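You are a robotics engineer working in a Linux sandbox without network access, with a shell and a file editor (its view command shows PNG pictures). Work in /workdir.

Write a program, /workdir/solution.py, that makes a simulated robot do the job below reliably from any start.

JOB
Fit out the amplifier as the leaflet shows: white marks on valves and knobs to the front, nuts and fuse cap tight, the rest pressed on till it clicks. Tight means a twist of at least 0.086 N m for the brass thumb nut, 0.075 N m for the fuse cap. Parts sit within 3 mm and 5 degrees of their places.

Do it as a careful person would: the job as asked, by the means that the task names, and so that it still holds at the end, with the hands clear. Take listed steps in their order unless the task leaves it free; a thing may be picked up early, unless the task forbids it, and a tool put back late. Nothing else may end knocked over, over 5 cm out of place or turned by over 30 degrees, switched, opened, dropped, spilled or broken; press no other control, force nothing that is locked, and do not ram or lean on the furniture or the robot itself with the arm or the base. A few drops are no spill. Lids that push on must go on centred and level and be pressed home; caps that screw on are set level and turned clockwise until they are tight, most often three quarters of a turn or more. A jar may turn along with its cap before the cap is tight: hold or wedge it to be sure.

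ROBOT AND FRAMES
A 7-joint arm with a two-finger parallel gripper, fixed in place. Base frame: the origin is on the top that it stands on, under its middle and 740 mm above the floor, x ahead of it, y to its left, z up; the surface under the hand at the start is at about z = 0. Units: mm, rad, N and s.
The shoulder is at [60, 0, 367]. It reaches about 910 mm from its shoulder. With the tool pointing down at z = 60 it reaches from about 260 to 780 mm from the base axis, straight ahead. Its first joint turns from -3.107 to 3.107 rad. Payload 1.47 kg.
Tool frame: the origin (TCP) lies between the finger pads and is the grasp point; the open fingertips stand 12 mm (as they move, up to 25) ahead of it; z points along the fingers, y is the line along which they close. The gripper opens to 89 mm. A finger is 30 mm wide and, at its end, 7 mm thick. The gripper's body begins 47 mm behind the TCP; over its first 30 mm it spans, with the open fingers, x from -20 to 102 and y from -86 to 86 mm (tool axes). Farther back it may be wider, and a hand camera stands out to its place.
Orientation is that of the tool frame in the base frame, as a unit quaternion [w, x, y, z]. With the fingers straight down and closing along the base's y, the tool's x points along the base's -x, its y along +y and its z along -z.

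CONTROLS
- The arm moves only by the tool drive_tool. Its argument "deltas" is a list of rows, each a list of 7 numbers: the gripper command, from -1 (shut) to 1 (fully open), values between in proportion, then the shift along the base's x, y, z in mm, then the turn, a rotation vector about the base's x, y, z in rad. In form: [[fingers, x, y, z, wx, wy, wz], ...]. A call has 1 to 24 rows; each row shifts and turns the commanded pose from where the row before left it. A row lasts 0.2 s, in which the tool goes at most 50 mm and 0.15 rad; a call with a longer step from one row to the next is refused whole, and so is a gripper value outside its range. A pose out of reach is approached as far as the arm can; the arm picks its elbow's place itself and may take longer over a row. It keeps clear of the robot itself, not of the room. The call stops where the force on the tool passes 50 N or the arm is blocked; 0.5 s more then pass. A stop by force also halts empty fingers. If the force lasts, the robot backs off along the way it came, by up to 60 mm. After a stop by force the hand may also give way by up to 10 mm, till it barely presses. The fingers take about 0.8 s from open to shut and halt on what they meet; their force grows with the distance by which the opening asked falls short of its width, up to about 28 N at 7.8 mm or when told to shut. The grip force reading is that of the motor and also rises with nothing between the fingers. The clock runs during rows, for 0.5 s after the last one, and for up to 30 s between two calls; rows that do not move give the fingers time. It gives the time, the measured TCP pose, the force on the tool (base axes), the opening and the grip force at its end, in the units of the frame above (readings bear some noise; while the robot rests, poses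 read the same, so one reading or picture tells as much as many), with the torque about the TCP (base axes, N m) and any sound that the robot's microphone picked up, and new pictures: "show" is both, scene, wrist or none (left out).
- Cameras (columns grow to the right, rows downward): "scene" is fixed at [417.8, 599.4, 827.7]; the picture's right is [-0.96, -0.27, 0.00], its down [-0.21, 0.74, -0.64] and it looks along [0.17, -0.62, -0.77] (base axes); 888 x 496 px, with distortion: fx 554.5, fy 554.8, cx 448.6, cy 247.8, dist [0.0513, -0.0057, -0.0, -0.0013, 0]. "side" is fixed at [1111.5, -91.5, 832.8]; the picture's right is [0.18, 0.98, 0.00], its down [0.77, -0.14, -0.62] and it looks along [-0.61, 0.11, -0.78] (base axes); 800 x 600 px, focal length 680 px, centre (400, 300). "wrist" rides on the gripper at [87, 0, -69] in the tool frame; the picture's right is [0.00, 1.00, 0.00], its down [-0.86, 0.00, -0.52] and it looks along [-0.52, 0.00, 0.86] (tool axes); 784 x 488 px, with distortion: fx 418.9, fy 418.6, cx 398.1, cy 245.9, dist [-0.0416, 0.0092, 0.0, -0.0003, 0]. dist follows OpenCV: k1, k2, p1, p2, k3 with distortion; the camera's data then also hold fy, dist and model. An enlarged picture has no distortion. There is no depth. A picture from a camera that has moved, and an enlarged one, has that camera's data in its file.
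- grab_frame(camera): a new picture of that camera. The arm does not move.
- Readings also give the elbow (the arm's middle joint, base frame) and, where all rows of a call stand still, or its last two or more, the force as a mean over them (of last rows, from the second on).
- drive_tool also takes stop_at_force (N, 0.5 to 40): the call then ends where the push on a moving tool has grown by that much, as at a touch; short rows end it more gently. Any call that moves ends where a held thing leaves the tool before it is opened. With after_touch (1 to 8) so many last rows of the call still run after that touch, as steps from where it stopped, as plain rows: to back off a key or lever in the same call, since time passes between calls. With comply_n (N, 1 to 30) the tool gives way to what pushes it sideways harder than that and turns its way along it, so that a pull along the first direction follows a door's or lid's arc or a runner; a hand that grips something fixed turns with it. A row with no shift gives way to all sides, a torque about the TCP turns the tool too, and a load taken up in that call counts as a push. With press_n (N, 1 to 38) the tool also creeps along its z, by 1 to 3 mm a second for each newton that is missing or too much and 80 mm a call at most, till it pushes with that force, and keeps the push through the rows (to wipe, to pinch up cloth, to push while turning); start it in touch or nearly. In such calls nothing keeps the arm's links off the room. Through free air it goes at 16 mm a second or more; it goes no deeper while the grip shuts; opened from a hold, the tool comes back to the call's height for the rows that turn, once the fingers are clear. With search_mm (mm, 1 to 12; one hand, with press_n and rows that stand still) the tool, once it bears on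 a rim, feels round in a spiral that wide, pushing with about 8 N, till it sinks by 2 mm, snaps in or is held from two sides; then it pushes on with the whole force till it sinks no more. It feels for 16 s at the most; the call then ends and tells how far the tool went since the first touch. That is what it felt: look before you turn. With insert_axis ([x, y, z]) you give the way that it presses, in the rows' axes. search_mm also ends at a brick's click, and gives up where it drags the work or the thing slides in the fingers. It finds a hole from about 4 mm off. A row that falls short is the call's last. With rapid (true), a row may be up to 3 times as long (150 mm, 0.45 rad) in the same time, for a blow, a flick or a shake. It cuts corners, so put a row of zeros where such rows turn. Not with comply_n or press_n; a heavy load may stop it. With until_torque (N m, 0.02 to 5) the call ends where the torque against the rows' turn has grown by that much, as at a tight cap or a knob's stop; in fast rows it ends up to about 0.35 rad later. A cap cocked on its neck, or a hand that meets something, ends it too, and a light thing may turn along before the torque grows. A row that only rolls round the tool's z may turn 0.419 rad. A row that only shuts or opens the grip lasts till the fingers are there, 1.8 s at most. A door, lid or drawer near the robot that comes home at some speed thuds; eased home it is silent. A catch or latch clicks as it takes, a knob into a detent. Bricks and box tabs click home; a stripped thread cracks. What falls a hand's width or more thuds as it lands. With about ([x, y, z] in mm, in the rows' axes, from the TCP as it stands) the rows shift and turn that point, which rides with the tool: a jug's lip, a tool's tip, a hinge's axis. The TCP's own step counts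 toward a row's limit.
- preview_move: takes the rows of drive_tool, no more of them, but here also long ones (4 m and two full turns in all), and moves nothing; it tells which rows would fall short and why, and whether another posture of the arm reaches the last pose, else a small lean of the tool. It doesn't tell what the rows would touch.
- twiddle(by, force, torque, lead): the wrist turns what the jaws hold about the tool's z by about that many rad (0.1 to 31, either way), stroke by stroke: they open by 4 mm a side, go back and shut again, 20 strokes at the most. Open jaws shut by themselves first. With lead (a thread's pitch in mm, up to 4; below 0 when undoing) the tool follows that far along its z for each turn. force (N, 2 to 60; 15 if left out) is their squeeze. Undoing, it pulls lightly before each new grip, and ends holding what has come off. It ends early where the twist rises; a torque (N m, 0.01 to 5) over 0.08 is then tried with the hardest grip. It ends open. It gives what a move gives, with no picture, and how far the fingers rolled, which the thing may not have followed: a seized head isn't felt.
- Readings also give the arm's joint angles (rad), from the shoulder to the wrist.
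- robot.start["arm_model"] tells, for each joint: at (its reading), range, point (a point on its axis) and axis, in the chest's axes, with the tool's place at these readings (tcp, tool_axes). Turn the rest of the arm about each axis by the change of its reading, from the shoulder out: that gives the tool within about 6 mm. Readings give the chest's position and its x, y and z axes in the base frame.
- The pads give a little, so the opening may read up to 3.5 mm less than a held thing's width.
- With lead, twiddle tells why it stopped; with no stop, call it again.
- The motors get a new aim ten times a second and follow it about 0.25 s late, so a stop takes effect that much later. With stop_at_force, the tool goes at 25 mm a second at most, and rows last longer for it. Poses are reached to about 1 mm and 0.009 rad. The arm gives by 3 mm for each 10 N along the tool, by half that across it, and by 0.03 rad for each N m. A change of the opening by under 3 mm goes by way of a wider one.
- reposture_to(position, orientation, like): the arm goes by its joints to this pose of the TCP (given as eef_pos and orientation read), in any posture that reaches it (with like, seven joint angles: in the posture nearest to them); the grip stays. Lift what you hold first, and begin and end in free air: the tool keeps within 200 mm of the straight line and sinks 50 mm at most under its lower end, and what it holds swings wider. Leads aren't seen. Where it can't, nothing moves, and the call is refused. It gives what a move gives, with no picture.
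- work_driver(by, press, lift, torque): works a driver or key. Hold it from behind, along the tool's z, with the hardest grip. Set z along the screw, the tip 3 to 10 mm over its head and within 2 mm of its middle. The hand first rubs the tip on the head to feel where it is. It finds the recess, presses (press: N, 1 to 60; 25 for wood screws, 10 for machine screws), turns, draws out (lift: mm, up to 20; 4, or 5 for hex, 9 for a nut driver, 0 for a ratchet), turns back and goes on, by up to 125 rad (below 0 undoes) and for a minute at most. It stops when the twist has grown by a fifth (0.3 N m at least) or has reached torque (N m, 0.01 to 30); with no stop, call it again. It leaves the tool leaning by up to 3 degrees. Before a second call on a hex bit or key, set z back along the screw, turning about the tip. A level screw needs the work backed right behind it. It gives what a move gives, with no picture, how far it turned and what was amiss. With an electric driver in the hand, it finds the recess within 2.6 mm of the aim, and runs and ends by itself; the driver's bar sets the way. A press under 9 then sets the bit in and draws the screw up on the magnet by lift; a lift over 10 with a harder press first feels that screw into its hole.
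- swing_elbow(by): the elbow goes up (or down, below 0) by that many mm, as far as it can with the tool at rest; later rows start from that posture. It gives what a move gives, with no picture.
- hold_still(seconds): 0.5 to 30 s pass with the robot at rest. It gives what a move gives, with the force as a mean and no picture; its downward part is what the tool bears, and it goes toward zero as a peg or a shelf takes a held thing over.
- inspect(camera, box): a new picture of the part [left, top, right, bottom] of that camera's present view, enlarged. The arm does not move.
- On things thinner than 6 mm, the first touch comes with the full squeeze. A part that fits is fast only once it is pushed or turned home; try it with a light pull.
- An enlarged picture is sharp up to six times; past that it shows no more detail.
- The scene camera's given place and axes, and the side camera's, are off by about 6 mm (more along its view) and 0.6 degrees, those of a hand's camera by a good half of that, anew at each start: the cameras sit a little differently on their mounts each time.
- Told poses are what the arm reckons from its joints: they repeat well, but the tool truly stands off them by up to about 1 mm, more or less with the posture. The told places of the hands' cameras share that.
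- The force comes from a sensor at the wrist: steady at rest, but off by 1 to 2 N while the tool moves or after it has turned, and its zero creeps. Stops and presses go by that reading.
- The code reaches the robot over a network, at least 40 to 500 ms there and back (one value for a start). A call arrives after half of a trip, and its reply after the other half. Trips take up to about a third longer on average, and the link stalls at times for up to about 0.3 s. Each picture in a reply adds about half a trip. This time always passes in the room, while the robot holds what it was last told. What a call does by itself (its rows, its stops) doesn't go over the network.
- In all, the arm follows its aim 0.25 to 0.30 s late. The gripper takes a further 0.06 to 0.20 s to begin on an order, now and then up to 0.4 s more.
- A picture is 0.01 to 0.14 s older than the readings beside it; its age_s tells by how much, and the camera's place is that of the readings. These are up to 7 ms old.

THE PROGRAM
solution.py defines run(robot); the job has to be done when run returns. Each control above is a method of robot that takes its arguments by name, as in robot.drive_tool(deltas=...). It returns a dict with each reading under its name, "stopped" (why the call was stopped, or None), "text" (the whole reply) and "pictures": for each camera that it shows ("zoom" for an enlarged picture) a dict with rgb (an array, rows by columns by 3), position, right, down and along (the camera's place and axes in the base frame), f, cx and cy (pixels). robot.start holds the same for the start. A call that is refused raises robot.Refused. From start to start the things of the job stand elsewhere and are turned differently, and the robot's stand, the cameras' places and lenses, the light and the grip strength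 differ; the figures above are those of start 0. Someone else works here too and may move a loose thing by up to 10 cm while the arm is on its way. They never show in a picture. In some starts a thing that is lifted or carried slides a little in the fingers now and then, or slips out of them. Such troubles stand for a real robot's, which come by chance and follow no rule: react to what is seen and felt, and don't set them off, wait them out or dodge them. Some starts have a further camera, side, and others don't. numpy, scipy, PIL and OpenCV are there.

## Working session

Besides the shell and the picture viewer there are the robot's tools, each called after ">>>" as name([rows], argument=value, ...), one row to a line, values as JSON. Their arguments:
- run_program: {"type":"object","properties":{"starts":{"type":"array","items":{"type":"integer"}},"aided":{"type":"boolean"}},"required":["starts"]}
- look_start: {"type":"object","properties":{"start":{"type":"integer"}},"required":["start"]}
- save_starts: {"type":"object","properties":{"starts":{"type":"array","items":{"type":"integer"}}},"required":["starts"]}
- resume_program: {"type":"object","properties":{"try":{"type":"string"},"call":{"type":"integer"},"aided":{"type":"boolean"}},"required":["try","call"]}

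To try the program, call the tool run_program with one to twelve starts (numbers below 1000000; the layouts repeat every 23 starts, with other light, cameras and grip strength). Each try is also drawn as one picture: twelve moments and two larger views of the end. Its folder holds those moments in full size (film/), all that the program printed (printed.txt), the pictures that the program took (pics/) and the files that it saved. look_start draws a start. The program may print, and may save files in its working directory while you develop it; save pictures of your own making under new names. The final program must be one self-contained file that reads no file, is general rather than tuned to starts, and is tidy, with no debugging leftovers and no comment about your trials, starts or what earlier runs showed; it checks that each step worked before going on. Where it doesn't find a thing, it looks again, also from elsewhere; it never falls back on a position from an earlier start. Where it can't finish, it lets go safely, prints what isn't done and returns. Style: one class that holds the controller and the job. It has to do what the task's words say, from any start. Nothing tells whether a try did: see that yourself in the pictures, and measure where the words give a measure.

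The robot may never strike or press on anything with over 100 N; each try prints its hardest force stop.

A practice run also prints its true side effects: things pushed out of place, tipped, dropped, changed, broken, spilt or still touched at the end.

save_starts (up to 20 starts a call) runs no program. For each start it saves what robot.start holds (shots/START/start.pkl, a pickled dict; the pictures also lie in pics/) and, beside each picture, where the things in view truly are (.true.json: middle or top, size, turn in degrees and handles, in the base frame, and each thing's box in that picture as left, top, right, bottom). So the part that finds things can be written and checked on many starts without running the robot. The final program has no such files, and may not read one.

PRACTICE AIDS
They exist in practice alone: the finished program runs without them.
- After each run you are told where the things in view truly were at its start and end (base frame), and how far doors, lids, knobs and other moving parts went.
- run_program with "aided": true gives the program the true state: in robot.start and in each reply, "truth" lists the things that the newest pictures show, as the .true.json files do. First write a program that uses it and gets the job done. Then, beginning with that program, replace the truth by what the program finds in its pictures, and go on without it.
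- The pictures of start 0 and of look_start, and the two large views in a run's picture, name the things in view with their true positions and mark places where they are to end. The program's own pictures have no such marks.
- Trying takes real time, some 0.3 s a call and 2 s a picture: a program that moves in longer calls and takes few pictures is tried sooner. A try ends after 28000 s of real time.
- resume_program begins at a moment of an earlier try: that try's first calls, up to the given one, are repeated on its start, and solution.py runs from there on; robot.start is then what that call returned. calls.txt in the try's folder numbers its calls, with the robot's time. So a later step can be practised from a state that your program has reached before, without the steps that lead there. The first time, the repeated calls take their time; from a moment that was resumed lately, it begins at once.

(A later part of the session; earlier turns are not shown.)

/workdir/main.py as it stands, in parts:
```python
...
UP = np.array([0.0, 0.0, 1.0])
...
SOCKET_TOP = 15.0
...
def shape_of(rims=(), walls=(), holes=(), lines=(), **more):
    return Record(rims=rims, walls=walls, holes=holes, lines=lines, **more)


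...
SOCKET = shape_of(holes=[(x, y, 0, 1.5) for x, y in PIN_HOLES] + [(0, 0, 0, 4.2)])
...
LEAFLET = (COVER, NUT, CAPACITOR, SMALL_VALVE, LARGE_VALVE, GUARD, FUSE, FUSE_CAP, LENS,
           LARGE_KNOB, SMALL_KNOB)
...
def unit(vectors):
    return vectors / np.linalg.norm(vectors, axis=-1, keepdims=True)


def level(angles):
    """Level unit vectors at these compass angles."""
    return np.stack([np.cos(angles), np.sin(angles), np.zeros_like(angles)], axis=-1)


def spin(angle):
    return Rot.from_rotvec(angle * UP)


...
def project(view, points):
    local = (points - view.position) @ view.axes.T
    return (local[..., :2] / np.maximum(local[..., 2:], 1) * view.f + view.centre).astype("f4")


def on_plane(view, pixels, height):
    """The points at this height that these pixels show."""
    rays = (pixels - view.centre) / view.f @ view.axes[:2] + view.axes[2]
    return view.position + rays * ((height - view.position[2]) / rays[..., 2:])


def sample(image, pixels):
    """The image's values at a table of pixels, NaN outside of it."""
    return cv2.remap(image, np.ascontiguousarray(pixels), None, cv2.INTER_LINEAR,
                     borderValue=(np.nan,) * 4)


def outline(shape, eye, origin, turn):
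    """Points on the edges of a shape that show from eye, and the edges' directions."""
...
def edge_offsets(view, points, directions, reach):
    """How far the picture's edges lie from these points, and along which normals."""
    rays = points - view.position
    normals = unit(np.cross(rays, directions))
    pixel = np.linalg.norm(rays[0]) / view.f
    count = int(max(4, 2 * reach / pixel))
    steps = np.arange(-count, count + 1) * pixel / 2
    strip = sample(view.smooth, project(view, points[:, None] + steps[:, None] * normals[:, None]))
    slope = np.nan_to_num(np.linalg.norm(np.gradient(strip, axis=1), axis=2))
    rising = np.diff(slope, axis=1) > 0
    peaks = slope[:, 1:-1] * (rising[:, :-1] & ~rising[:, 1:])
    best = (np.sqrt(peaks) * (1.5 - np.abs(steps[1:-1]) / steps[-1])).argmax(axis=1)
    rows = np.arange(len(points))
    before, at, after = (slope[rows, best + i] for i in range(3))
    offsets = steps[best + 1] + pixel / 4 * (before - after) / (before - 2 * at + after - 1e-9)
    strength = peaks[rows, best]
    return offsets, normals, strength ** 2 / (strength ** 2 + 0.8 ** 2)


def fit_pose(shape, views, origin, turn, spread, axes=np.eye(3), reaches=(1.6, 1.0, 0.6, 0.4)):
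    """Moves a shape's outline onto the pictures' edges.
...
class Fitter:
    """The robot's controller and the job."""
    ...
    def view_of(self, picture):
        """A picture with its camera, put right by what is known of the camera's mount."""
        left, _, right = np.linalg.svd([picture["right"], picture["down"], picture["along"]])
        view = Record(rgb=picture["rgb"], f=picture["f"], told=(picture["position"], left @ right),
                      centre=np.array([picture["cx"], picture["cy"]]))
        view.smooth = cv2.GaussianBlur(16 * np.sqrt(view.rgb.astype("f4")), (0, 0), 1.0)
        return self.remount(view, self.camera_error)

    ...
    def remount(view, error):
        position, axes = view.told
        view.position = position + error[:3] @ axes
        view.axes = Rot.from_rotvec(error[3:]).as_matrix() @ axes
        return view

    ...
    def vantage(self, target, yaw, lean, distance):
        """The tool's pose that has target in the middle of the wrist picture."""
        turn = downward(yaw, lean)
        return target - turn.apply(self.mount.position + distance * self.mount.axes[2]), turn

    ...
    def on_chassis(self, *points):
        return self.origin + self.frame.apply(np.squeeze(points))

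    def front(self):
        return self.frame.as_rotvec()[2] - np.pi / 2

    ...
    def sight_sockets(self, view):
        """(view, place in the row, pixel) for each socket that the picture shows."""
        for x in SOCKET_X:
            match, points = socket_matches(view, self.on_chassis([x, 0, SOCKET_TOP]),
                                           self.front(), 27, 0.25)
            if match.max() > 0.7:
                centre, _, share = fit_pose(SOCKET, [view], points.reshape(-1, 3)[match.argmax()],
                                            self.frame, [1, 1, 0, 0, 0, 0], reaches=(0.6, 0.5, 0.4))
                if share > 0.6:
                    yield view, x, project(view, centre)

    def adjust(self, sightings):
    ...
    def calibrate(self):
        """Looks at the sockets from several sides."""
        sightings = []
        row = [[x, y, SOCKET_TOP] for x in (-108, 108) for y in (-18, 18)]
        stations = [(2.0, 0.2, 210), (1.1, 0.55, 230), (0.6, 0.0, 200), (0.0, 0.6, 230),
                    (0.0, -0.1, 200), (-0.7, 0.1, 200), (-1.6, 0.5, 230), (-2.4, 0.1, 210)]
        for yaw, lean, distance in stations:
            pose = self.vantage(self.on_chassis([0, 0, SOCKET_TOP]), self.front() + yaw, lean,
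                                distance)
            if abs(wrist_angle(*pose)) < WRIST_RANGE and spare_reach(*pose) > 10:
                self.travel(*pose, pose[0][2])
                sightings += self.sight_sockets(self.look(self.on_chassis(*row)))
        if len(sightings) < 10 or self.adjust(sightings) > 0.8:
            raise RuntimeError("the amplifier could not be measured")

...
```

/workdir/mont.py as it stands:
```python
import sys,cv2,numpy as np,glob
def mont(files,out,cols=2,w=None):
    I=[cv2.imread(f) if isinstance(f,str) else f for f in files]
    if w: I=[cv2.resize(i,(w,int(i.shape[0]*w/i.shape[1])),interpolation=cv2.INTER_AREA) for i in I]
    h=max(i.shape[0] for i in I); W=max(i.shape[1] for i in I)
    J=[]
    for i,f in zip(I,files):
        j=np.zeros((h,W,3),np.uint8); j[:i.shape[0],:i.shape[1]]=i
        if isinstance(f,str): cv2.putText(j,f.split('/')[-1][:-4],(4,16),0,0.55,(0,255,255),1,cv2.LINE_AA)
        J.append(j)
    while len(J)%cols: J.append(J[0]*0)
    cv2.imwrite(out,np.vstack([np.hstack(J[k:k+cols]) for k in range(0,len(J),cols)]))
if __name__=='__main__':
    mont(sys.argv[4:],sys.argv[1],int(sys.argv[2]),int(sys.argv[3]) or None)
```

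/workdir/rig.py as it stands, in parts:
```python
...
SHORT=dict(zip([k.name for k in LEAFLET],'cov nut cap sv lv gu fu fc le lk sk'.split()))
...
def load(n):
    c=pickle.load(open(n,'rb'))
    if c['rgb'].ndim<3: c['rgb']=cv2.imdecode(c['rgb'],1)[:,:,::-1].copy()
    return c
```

```bash
cd /workdir; python3 - <<'E'
from rig import *
from mont import mont
import glob
L=lambda n:load(n)['rgb'][:,:,::-1].copy()
mont([L(n) for s in (1,8) for n in sorted(glob.glob(f'runs/014_start{s}/*survey*.pkl'))]+[L(n) for n in sorted(glob.glob(f'runs/014_start3/*wide*.pkl'))],'view/a.png',4,480)
mont([L(n) for s in (1,2) for n in sorted(glob.glob(f'runs/014_start{s}/*hover*.pkl'))],'view/b.png',6,320)
E
```

```text
(no output)
```

View /workdir/view/a.png

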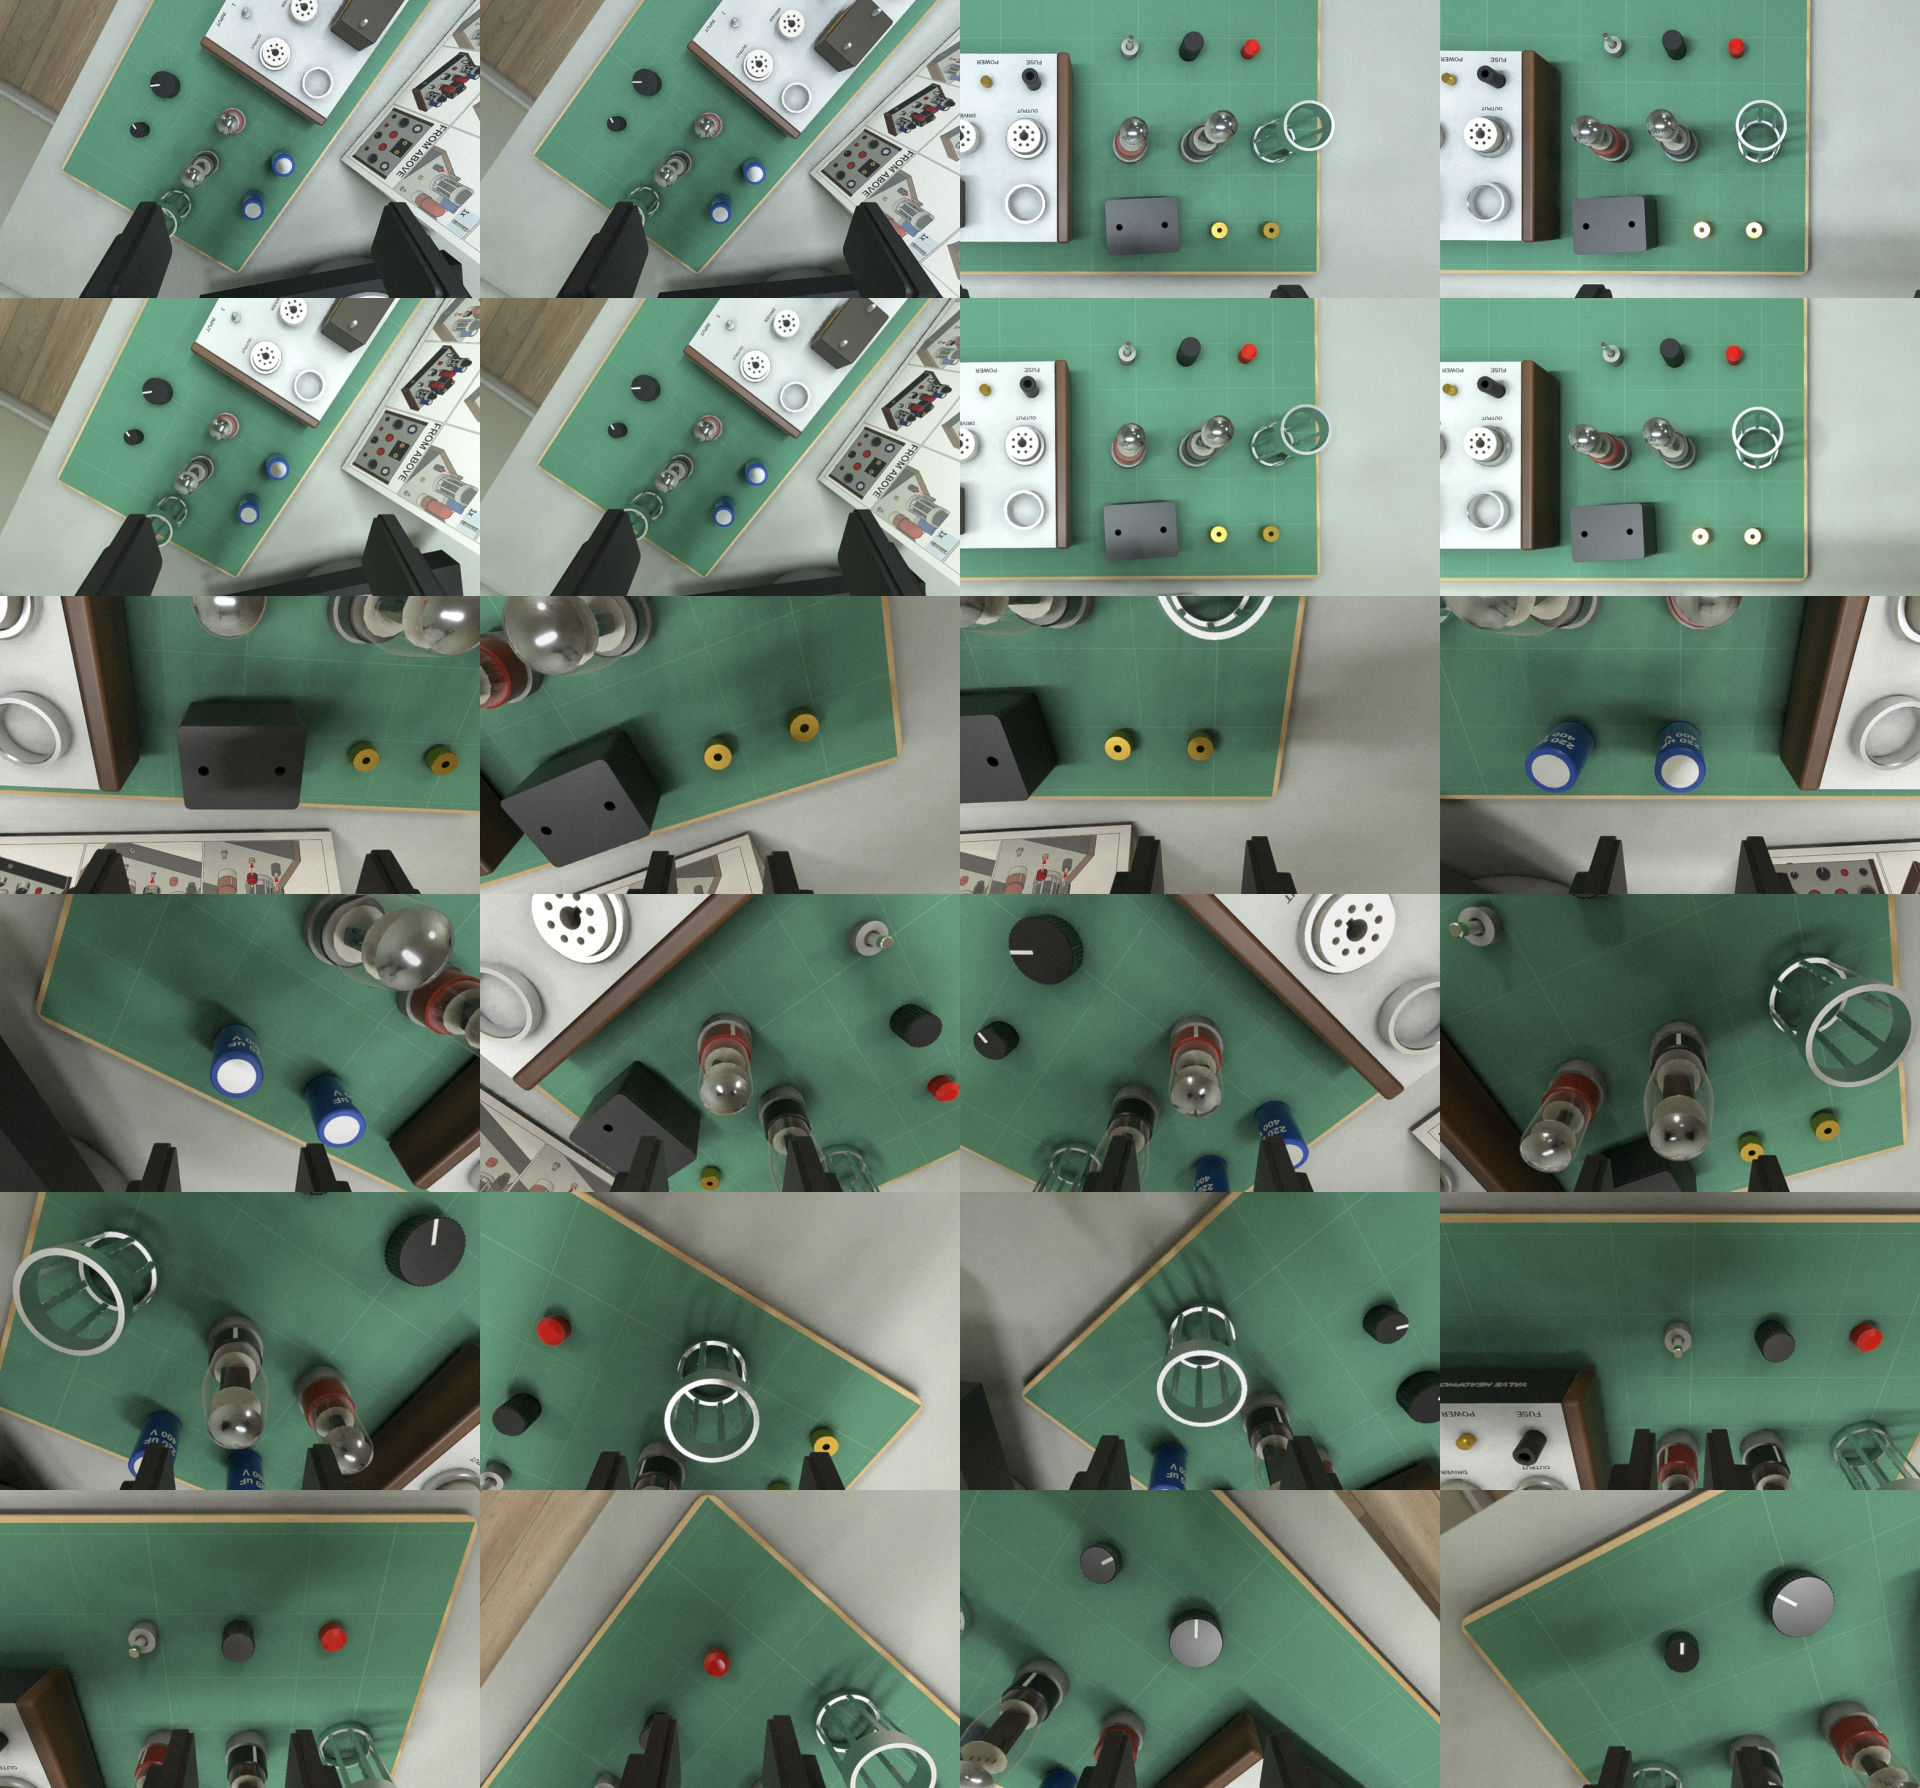

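View /workdir/view/b.png

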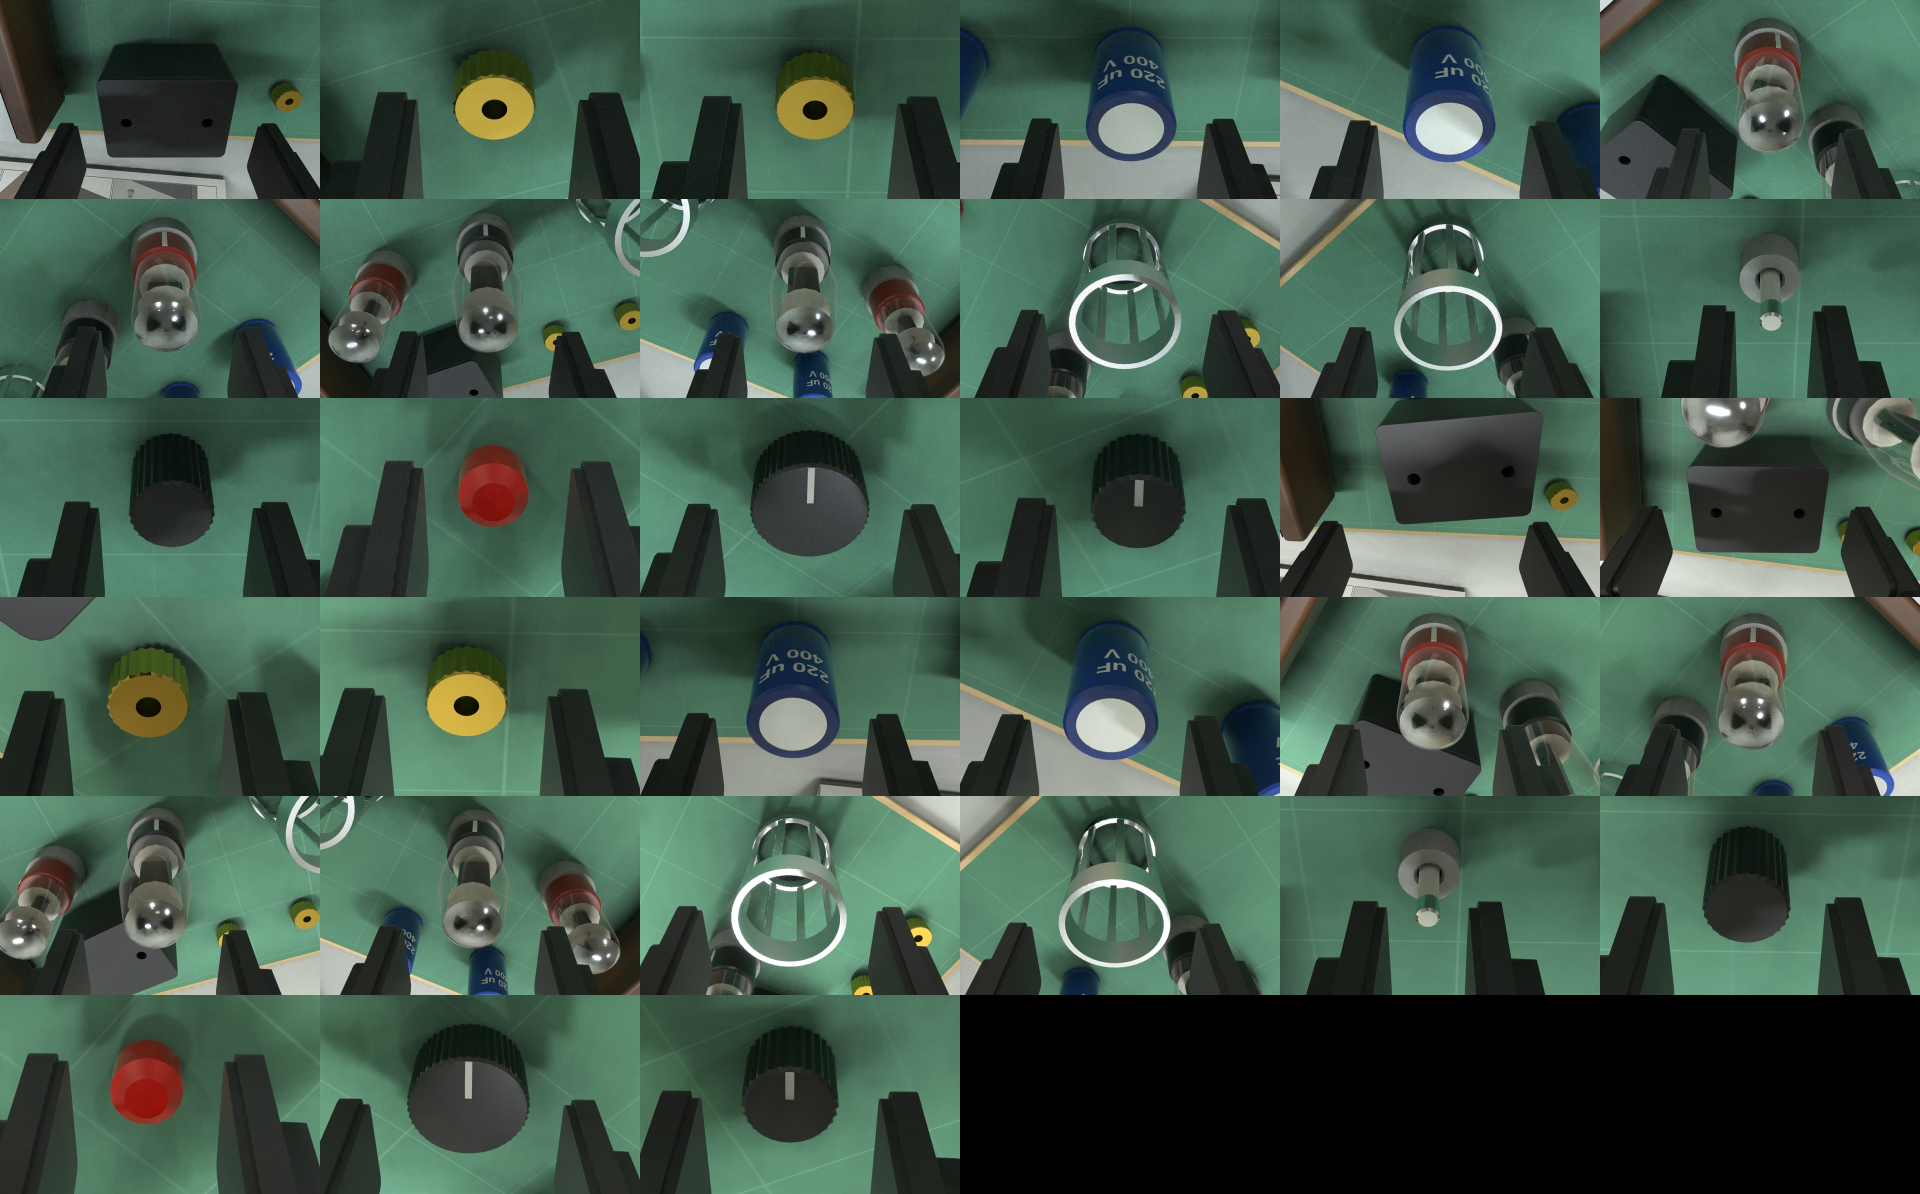

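```bash
cd /workdir; python3 - <<'E'
s=open('main.py').read()
s=s.replace('''            if match.max() > 0.7:
                centre, _, share = fit_pose(SOCKET, [view], points.reshape(-1, 3)[match.argmax()],
                                            self.frame, [1, 1, 0, 0, 0, 0], reaches=(0.6, 0.5, 0.4))
                if share > 0.6:
                    yield view, x, project(view, centre)
''','''            if match.max() > 0.72:
                peak = np.maximum(match - 0.9 * match.max(), 0)
                yield view, x, project(view, np.tensordot(peak, points, 2) / peak.sum())
''')
s=s.replace('''        stations = [(2.0, 0.2, 210), (1.1, 0.55, 230), (0.6, 0.0, 200), (0.0, 0.6, 230),
                    (0.0, -0.1, 200), (-0.7, 0.1, 200), (-1.6, 0.5, 230), (-2.4, 0.1, 210)]
        for yaw, lean, distance in stations:
            pose = self.vantage(self.on_chassis([0, 0, SOCKET_TOP]), self.front() + yaw, lean,
                                distance)
''','''        stations = [(0, -2.4, 0.1), (0, -1.6, 0.45), (-60, -0.8, 0.1), (-105, 0, 0),
                    (0, 0, 0.5), (105, 0, 0), (0, 0, -0.1), (-30, 1.3, 0.2)]
        for x, yaw, lean in stations:
            pose = self.vantage(self.on_chassis([x, 0, SOCKET_TOP]), self.front() + yaw, lean,
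                                205 + 40 * lean)
''')
s=s.replace('''        view.smooth = cv2.GaussianBlur(16 * np.sqrt(view.rgb.astype("f4")), (0, 0), 1.0)
''','''        view.light = cv2.GaussianBlur((view.rgb.astype("f4") / 255) ** 2.2, (0, 0), 1.0)
        view.smooth = 255 * view.light ** (1 / 2.2)
''')
s=s.replace('''    strip = sample(view.smooth, project(view, points[:, None] + steps[:, None] * normals[:, None]))
    slope = np.nan_to_num(np.linalg.norm(np.gradient(strip, axis=1), axis=2))
    rising = np.diff(slope, axis=1) > 0
    peaks = slope[:, 1:-1] * (rising[:, :-1] & ~rising[:, 1:])
''','''    strip = sample(view.light, project(view, points[:, None] + steps[:, None] * normals[:, None]))
    slope = np.nan_to_num(np.linalg.norm(np.gradient(strip, axis=1), axis=2))
    contrast = slope / np.nan_to_num(strip.mean(axis=2) + 0.003, nan=1) ** 0.7
    rising = np.diff(slope, axis=1) > 0
    peaks = contrast[:, 1:-1] * (rising[:, :-1] & ~rising[:, 1:])
''').replace("(strength ** 2 + 0.8 ** 2)","(strength ** 2 + 0.012 ** 2)")
open('main.py','w').write(s)
E
cat > data.py <<'E'
from rig import *
from mont import mont
import glob,json
class R0: start=pickle.load(open('shots/0/start.pkl','rb')); Refused=Exception
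NOM=dict(cov=[(-200,90,3)],nut=[(-285,95,0),(-340,95,0)],cap=[(200,95,0),(275,95,0)],sv=[(-190,5,35),(190,5,-50)],lv=[(-262,5,-21),(262,5,30)],gu=[(-345,0,0),(345,0,0)],fu=[(-190,-100,0)],fc=[(-255,-100,0)],le=[(-320,-100,0)],lk=[(200,-100,40)],sk=[(275,-100,-25)])
KIND={v:k for k in LEAFLET for n,v in SHORT.items() if n==k.name}
def calibrated(run,pat='*_cal.pkl',fix=True):
    f=Fitter(R0); S=[]
    for n in sorted(glob.glob(f'runs/{run}/{pat}')):
        c=load(n); f.origin=np.array([500.4,-15.2,61.]); f.frame=spin(np.radians(135)); f.mount=c.get('mount'); S+=f.sight_sockets(f.view_of(c))
    def misses(v):
        return np.r_[np.array([on_plane(f.remount(w,v[:6]),p,v[8]+SOCKET_TOP)-v[6:9]-f.frame.apply([x,0,0]) for w,x,p in S])[:,:2].ravel(),v[:3]*.05,v[3:6]*30]
    r=least_squares(misses,np.r_[np.zeros(6),f.origin],x_scale='jac'); f.camera_error=r.x[:6]; f.origin=r.x[6:]
    return f
def nominal(f,k,i):
    x,y,a=NOM[k][i]; return Record(kind=KIND[k],origin=f.on_chassis([x,y-7,-49]),turn=spin(np.radians(135+a)))
def overlay(v,shape,origin,turn,im=None,col=(0,0,255),r=20):
    im=v.rgb[:,:,::-1].copy() if im is None else im
    for u in project(v,outline(shape,v.position,origin,turn)[0]): cv2.circle(im,(int(u[0]*16),int(u[1]*16)),r,col,-1,cv2.LINE_AA,4)
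    return im
def crop(v,im,part,size=480,m=8):
    k=part.kind; rr=k.radius+k.half[0]+m; u=project(v,np.array([part.origin+rr*level(a)+z*UP for a in np.arange(8)*np.pi/4 for z in(0,k.height)]))
    c=(u.min(0)+u.max(0))/2; h=(u.max(0)-u.min(0)).max()/2; s=size/2/h
    return lambda P:(project(v,P)-c)*s+size/2, cv2.warpAffine(im,np.array([[s,0,size/2-s*c[0]],[0,s,size/2-s*c[1]]]),(size,size),flags=cv2.INTER_CUBIC)
def shown(v,part,shape=None,size=480):
    pr,im=crop(v,v.rgb[:,:,::-1].copy(),part,size)
    for u in pr(outline(shape or part.kind,v.position,part.origin,part.turn)[0]): cv2.circle(im,(int(u[0]*16),int(u[1]*16)),18,(0,255,255),-1,cv2.LINE_AA,4)
    return im
E
cat > t9.py <<'E'
from data import *
box=lambda a,b,z,c:[((-a+c,-b,z),(a-c,-b,z)),((-a+c,b,z),(a-c,b,z)),((-a,-b+c,z),(-a,b-c,z)),((a,-b+c,z),(a,b-c,z))]
M=dict(cov=shape_of(holes=[(-22,0,47,2.9),(22,0,47,2.9)],lines=box(35,27,47,4)),
 nut=shape_of(rims=[(14,8.4,'all'),(14,2.8,'all'),(0,8.7,'near')],walls=[(1,13,8.8)]),
 cap=shape_of(rims=[(48,11,'all'),(47,14.7,'far'),(0,15,'near')],walls=[(3,45,15)]),
 sv=shape_of(rims=[(0,17.5,'near'),(15,16,'near'),(32,16,'near'),(44,11.5,'near'),(63.3,11.8,'near'),(73,12,'all')],walls=[(17,31,16)]),
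 lv=shape_of(rims=[(0,17.5,'near'),(15,16,'near'),(32,16,'near'),(44,11.5,'near'),(83.4,11.8,'near'),(95,11.5,'all')],walls=[(17,31,16)]),
 gu=shape_of(rims=[(76,22.5,'all'),(76,19.9,'all'),(9,22.5,'near'),(60,22.5,'near')],walls=[(61,75,22.5)]),
 fu=shape_of(rims=[(32,2.7,'all'),(12,9,'all'),(12,3.7,'near'),(0,9,'near')],walls=[(13,31,3),(1,11,9)]),
 fc=shape_of(rims=[(24,10.4,'all'),(0,10.7,'near')],walls=[(1,23,10.8)]),
 le=shape_of(rims=[(15,4.8,'all'),(10,8.5,'all'),(0,8.5,'near')],walls=[(1,9,8.5)]),
 lk=shape_of(rims=[(20,17.2,'all'),(0,17.6,'near')],walls=[(1,19,17.8)]),
 sk=shape_of(rims=[(18,10.4,'all'),(0,10.7,'near')],walls=[(1,17,10.8)]))
if __name__=='__main__':
    import sys
    f=calibrated('014_start1'); f0=calibrated('007_start0','c??z.pkl'); print(f.origin,f0.origin)
    ims=[]
    for k in sys.argv[1:]:
        i=len(NOM[k])-1
        V=[(f,f.view_of(load(sorted(glob.glob(f'runs/014_start1/*_{k}_{w}.pkl'))[i]))) for w in('wide','hover')]
        V+=[(f0,f0.view_of(load(n))) for n in (glob.glob(f'runs/007_start0/R1_{k}.pkl')+glob.glob(f'runs/011_start0/L1_{k}.pkl')+glob.glob(f'runs/005_start0/left_{k}.pkl'))[:1]+(glob.glob(f'runs/01[01]_start0/{k}0.pkl')+glob.glob(f'runs/008_start0/{k}0.pkl'))[:1]]
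        for j,(g,v) in enumerate(V): ims.append(shown(v,nominal(g,k,0 if k=='nut' and j>1 else i),M[k]))
    mont(ims,'view/a.png',4)
E
python3 t9.py sv lv gu fu
```

```text
[500.46 -15.32  60.75] [499.88 -14.89  59.43]
```

View /workdir/view/a.png

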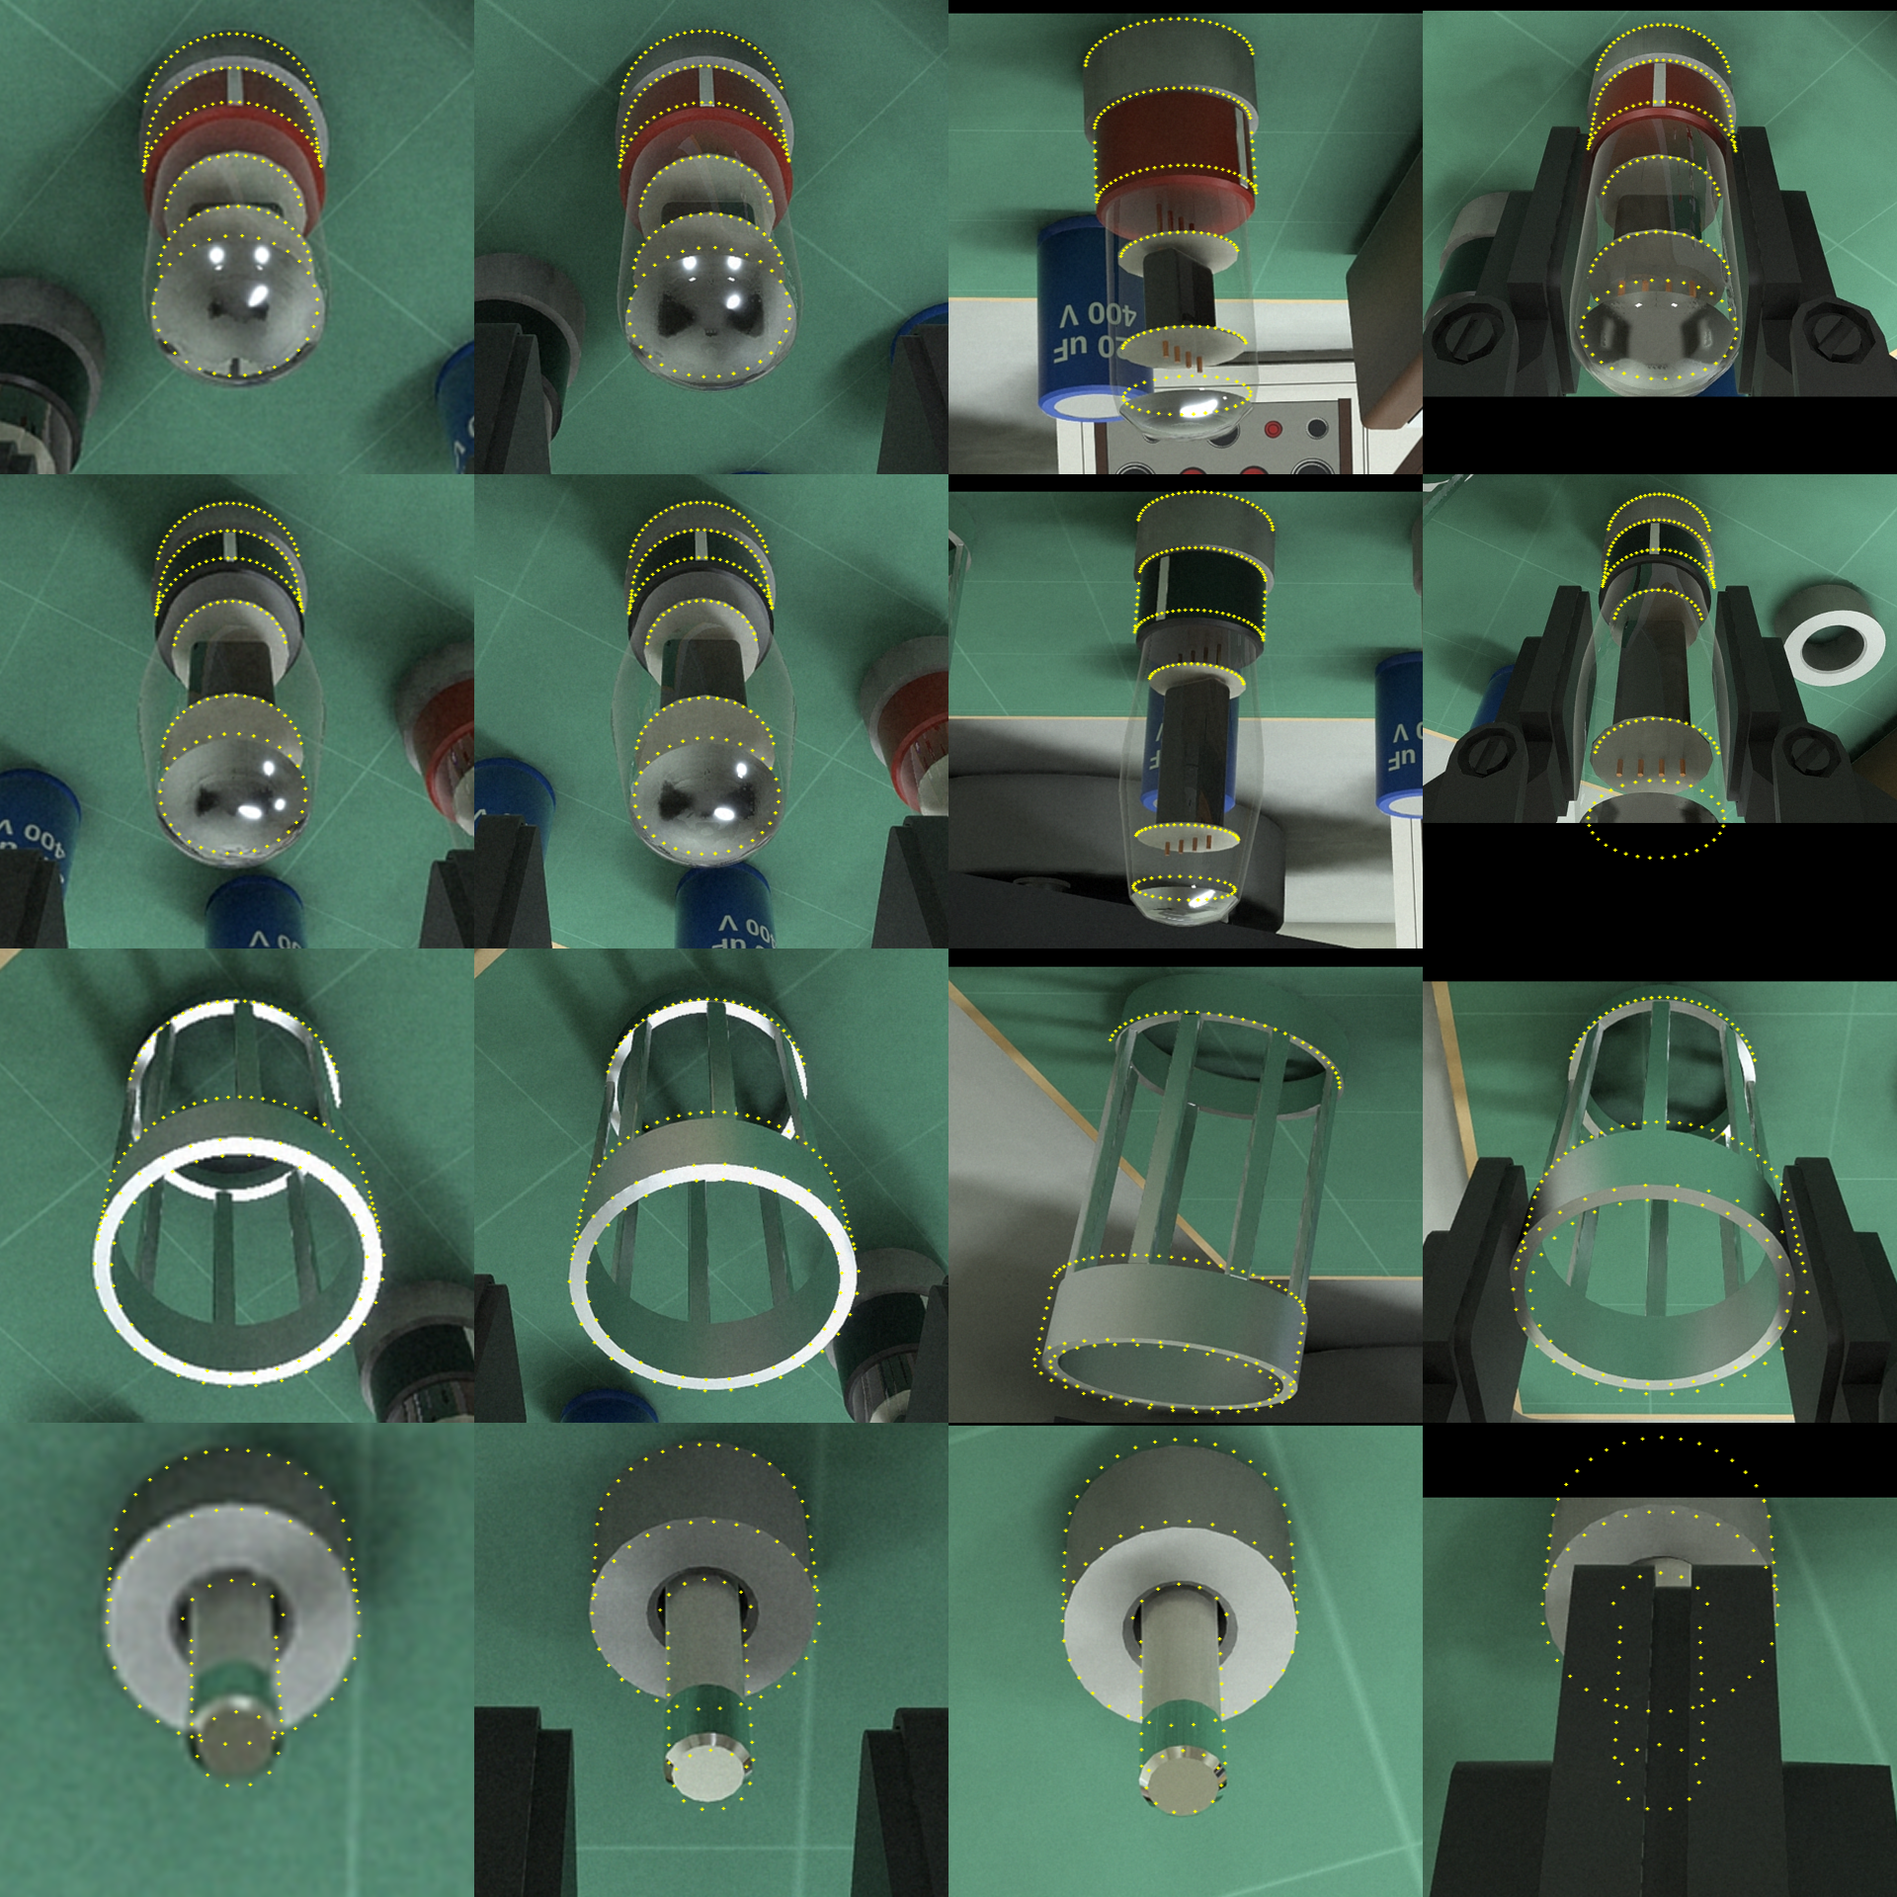

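```bash
cd /workdir; sed -i 's/x_scale=.jac.); f.camera_error/x_scale="jac",loss="cauchy",f_scale=.3); f.camera_error/' data.py; cat > t10.py <<'E'
from t9 import *
import sys
M['sv']=shape_of(rims=[(0,18,'near'),(15.3,16,'near'),(34,16,'near'),(35,14.2,'near'),(44,11.3,'near'),(63.3,11.8,'near'),(76,12,'near'),(76,12.5,'far')],walls=[(17,31,16)])
M['lv']=shape_of(rims=[(0,18,'near'),(15.3,16,'near'),(34,16,'near'),(35,14.2,'near'),(44,11.3,'near'),(83.4,11.8,'near'),(97.5,11.5,'near'),(98,12,'far')],walls=[(17,31,16)])
M['gu']=shape_of(rims=[(76,22.2,'all'),(76,19.9,'all'),(9,22.2,'near'),(9,19.9,'near'),(61,22.2,'near'),(61,19.9,'far')],walls=[(62,75,22.2)])
M['fu']=shape_of(rims=[(32,2.3,'all'),(12,9,'all'),(12,4.2,'near'),(0,9,'near'),(25.5,3,'near')],walls=[(13,25,2.9),(1,11,9)])
F={s:calibrated(f'014_start{s}') for s in(1,2,3,8)}; F[0]=calibrated('007_start0','c??z.pkl'); print({s:F[s].origin for s in F})
def views(k):
    V=[]
    for s in (1,2,3,8):
        for w in('wide','hover'):
            N=sorted(glob.glob(f'runs/014_start{s}/*_{k}_{w}.pkl'))
            if s==2 and k=='cov': continue
            for i,n in enumerate(N): V.append((F[s].view_of(load(n)),nominal(F[s],k,i),w))
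    for pat,i in (('007_start0/R?_%s',-1),('011_start0/L1_%s',0),('005_start0/left_%s',0),('005_start0/right_%s',-1),('01[01]_start0/%s0',-1),('008_start0/%s0',0)):
        for n in glob.glob('runs/'+pat%k+'.pkl'):
            if 'fu0' in n or 'R1_cap' in n: continue
            if 'nut0' in n and '008' not in n: continue
            V.append((F[0].view_of(load(n)),nominal(F[0],k,0 if k=='nut' else i),n[-10:-4]))
    return V
def refine(sh,V,anchor=0,free_z=True):
    E=[('rims',i) for i in range(len(sh.rims))]+[('walls',i) for i in range(len(sh.walls))]
    sh.rims=[list(r) for r in sh.rims]; sh.walls=[list(r) for r in sh.walls]
    O0=[p.origin.copy() for v,p,_ in V]
    for v,p,_ in V: p.origin=fit_pose(sh,[v],p.origin,p.turn,[2,2,.01,0,0,0],reaches=(2,1.5,1))[0]
    n=2*len(E)+3*len(V)
    for reach in (1.2,1,.8,.6,.5,.4,.4):
        A=[];b=[];W=[];T=[]
        for j,(v,p,_) in enumerate(V):
            for e,(t,i) in enumerate(E):
                try: P,D=outline(shape_of(**{t:[getattr(sh,t)[i]]}),v.position,p.origin,p.turn)
                except ValueError: continue
                off,N,w=edge_offsets(v,P,D,reach); a=np.zeros((len(P),n)); a[:,2*e]=N[:,2]*(t=='rims'); a[:,2*e+1]=(N*unit((P-p.origin)*[1,1,0])).sum(1); a[:,2*len(E)+3*j:][:,:3]=N
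                A.append(a); b.append(np.where(w>0,off,0)); W.append(w); T+=[e]*len(P)
        A=np.vstack(A); b=np.hstack(b); W=np.hstack(W); T=np.array(T); x=np.zeros(n)
        K=np.r_[np.full(2*len(E),.5),np.tile([1,1,1],len(V))*1.]; K[2*anchor]=1e6; m=np.r_[np.zeros(2*len(E)),np.ravel([p.origin-o for (v,p,_),o in zip(V,O0)])]
        for it in range(6):
            r=b-A@x; w=W/(1+(3*r/reach)**2)**2/.3**2; x=np.linalg.solve((A.T*w)@A+np.diag(K),(A.T*w)@b-K*m)
        for e,(t,i) in enumerate(E):
            if t=='rims': sh.rims[i][0]+=x[2*e]; sh.rims[i][1]+=x[2*e+1]
            else: sh.walls[i][2]+=x[2*e+1]
        for j,(v,p,_) in enumerate(V): p.origin=p.origin+x[2*len(E)+3*j:][:3]
    for e,(t,i) in enumerate(E): print('  ',t,[round(float(q),2) if not isinstance(q,str) else q for q in getattr(sh,t)[i]],'inl %.2f'%np.mean(W[T==e]*(abs(r[T==e])<.2)),'w %.2f'%W[T==e].mean())
    d=np.array([p.origin-o for (v,p,_),o in zip(V,O0)]); print('   shift',d.mean(0),d.std(0))
if __name__=='__main__':
    ims=[]
    for k in sys.argv[1:]:
        print(k); V=views(k); refine(M[k],V,anchor=4 if k in('sv','lv') else 0)
        ims+=[shown(v,p,M[k],384) for v,p,_ in [V[0],V[len(V)//2],V[-4],V[-2],V[-1]]]
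    mont(ims,'view/a.png',5)
E
python3 t10.py sv lv gu fu; cp view/a.png view/b.png; python3 t10.py nut cap fc le lk sk
```

```text
{1: array([500.44, -15.32,  60.8 ]), 2: array([500.55, -15.4 ,  61.69]), 3: array([500.3 , -14.86,  61.44]), 8: array([500.67, -15.03,  61.14]), 0: array([503.54, -12.02,  53.49])}
sv
   rims [-0.1, 17.93, 'near'] inl 0.77 w 0.84
   rims [15.51, 15.91, 'near'] inl 0.78 w 0.85
   rims [33.85, 15.97, 'near'] inl 0.76 w 0.81
   rims [34.8, 13.99, 'near'] inl 0.84 w 0.87
   rims [44.0, 11.87, 'near'] inl 0.82 w 0.86
   rims [63.14, 11.87, 'near'] inl 0.69 w 0.83
   rims [75.61, 12.58, 'near'] inl 0.64 w 0.74
   rims [75.35, 12.6, 'far'] inl 0.66 w 0.82
   walls [17.0, 31.0, 15.92] inl 0.66 w 0.75
   shift [-0.02  0.02 -0.06] [0.34 0.3  0.36]
lv
   rims [0.42, 17.91, 'near'] inl 0.68 w 0.80
   rims [15.75, 15.85, 'near'] inl 0.75 w 0.84
   rims [34.17, 15.98, 'near'] inl 0.61 w 0.73
   rims [35.07, 13.94, 'near'] inl 0.72 w 0.76
   rims [44.0, 11.8, 'near'] inl 0.81 w 0.87
   rims [83.02, 11.81, 'near'] inl 0.72 w 0.83
   rims [97.58, 12.02, 'near'] inl 0.66 w 0.78
   rims [97.63, 12.17, 'far'] inl 0.59 w 0.73
   walls [17.0, 31.0, 15.87] inl 0.59 w 0.74
   shift [ 0.16  0.19 -0.11] [0.44 0.31 0.27]
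gu
   rims [76.0, 22.39, 'all'] inl 0.84 w 0.87
   rims [75.98, 19.8, 'all'] inl 0.84 w 0.86
   rims [9.59, 22.4, 'near'] inl 0.75 w 0.91
   rims [9.55, 19.78, 'near'] inl 0.60 w 0.75
   rims [62.05, 22.37, 'near'] inl 0.73 w 0.81
   rims [62.07, 19.81, 'far'] inl 0.62 w 0.69
   walls [62.0, 75.0, 22.35] inl 0.60 w 0.77
   shift [ 0.12  0.15 -0.21] [0.45 0.27 0.22]
fu
   rims [32.0, 2.5, 'all'] inl 0.80 w 0.91
   rims [12.02, 8.95, 'all'] inl 0.81 w 0.85
   rims [11.95, 4.39, 'near'] inl 0.85 w 0.88
   rims [0.02, 8.89, 'near'] inl 0.76 w 0.82
   rims [25.43, 3.03, 'near'] inl 0.88 w 0.89
   walls [13.0, 25.0, 2.89] inl 0.80 w 0.91
   walls [1.0, 11.0, 8.87] inl 0.68 w 0.87
   shift [ 0.21  0.35 -0.29] [0.25 0.37 0.16]
{1: array([500.44, -15.32,  60.8 ]), 2: array([500.55, -15.4 ,  61.69]), 3: array([500.3 , -14.86,  61.44]), 8: array([500.67, -15.03,  61.14]), 0: array([503.54, -12.02,  53.49])}
nut
   rims [14.0, 8.38, 'all'] inl 0.91 w 0.93
   rims [13.98, 2.71, 'all'] inl 0.93 w 0.94
   rims [-0.22, 8.39, 'near'] inl 0.33 w 0.57
   walls [1.0, 13.0, 8.97] inl 0.61 w 0.72
   shift [ 0.37  0.24 -0.27] [0.31 0.21 0.24]
cap
   rims [48.0, 10.7, 'all'] inl 0.85 w 0.86
   rims [46.99, 14.91, 'far'] inl 0.81 w 0.84
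   rims [1.51, 15.02, 'near'] inl 0.57 w 0.68
   walls [3.0, 45.0, 14.88] inl 0.67 w 0.81
   shift [ 0.2   0.05 -0.15] [0.18 0.28 0.22]
fc
   rims [24.0, 10.0, 'all'] inl 0.64 w 0.82
   rims [0.41, 10.86, 'near'] inl 0.72 w 0.85
   walls [1.0, 23.0, 10.93] inl 0.91 w 0.92
   shift [ 0.18  0.16 -0.16] [0.3  0.56 0.32]
le
   rims [15.0, 4.96, 'all'] inl 0.71 w 0.78
   rims [11.48, 8.45, 'all'] inl 0.88 w 0.91
   rims [0.13, 8.44, 'near'] inl 0.70 w 0.78
   walls [1.0, 9.0, 8.43] inl 0.73 w 0.89
   shift [ 0.24  0.19 -0.13] [0.34 0.44 0.18]
lk
   rims [20.0, 16.87, 'all'] inl 0.74 w 0.81
   rims [0.71, 17.81, 'near'] inl 0.72 w 0.85
   walls [1.0, 19.0, 17.88] inl 0.84 w 0.89
   shift [-0.31  0.17 -0.05] [0.39 0.29 0.25]
sk
   rims [18.0, 10.62, 'all'] inl 0.64 w 0.78
   rims [1.58, 10.8, 'near'] inl 0.69 w 0.79
   walls [1.0, 17.0, 10.84] inl 0.85 w 0.94
   shift [ 0.3   0.21 -0.19] [0.65 0.3  0.29]
```

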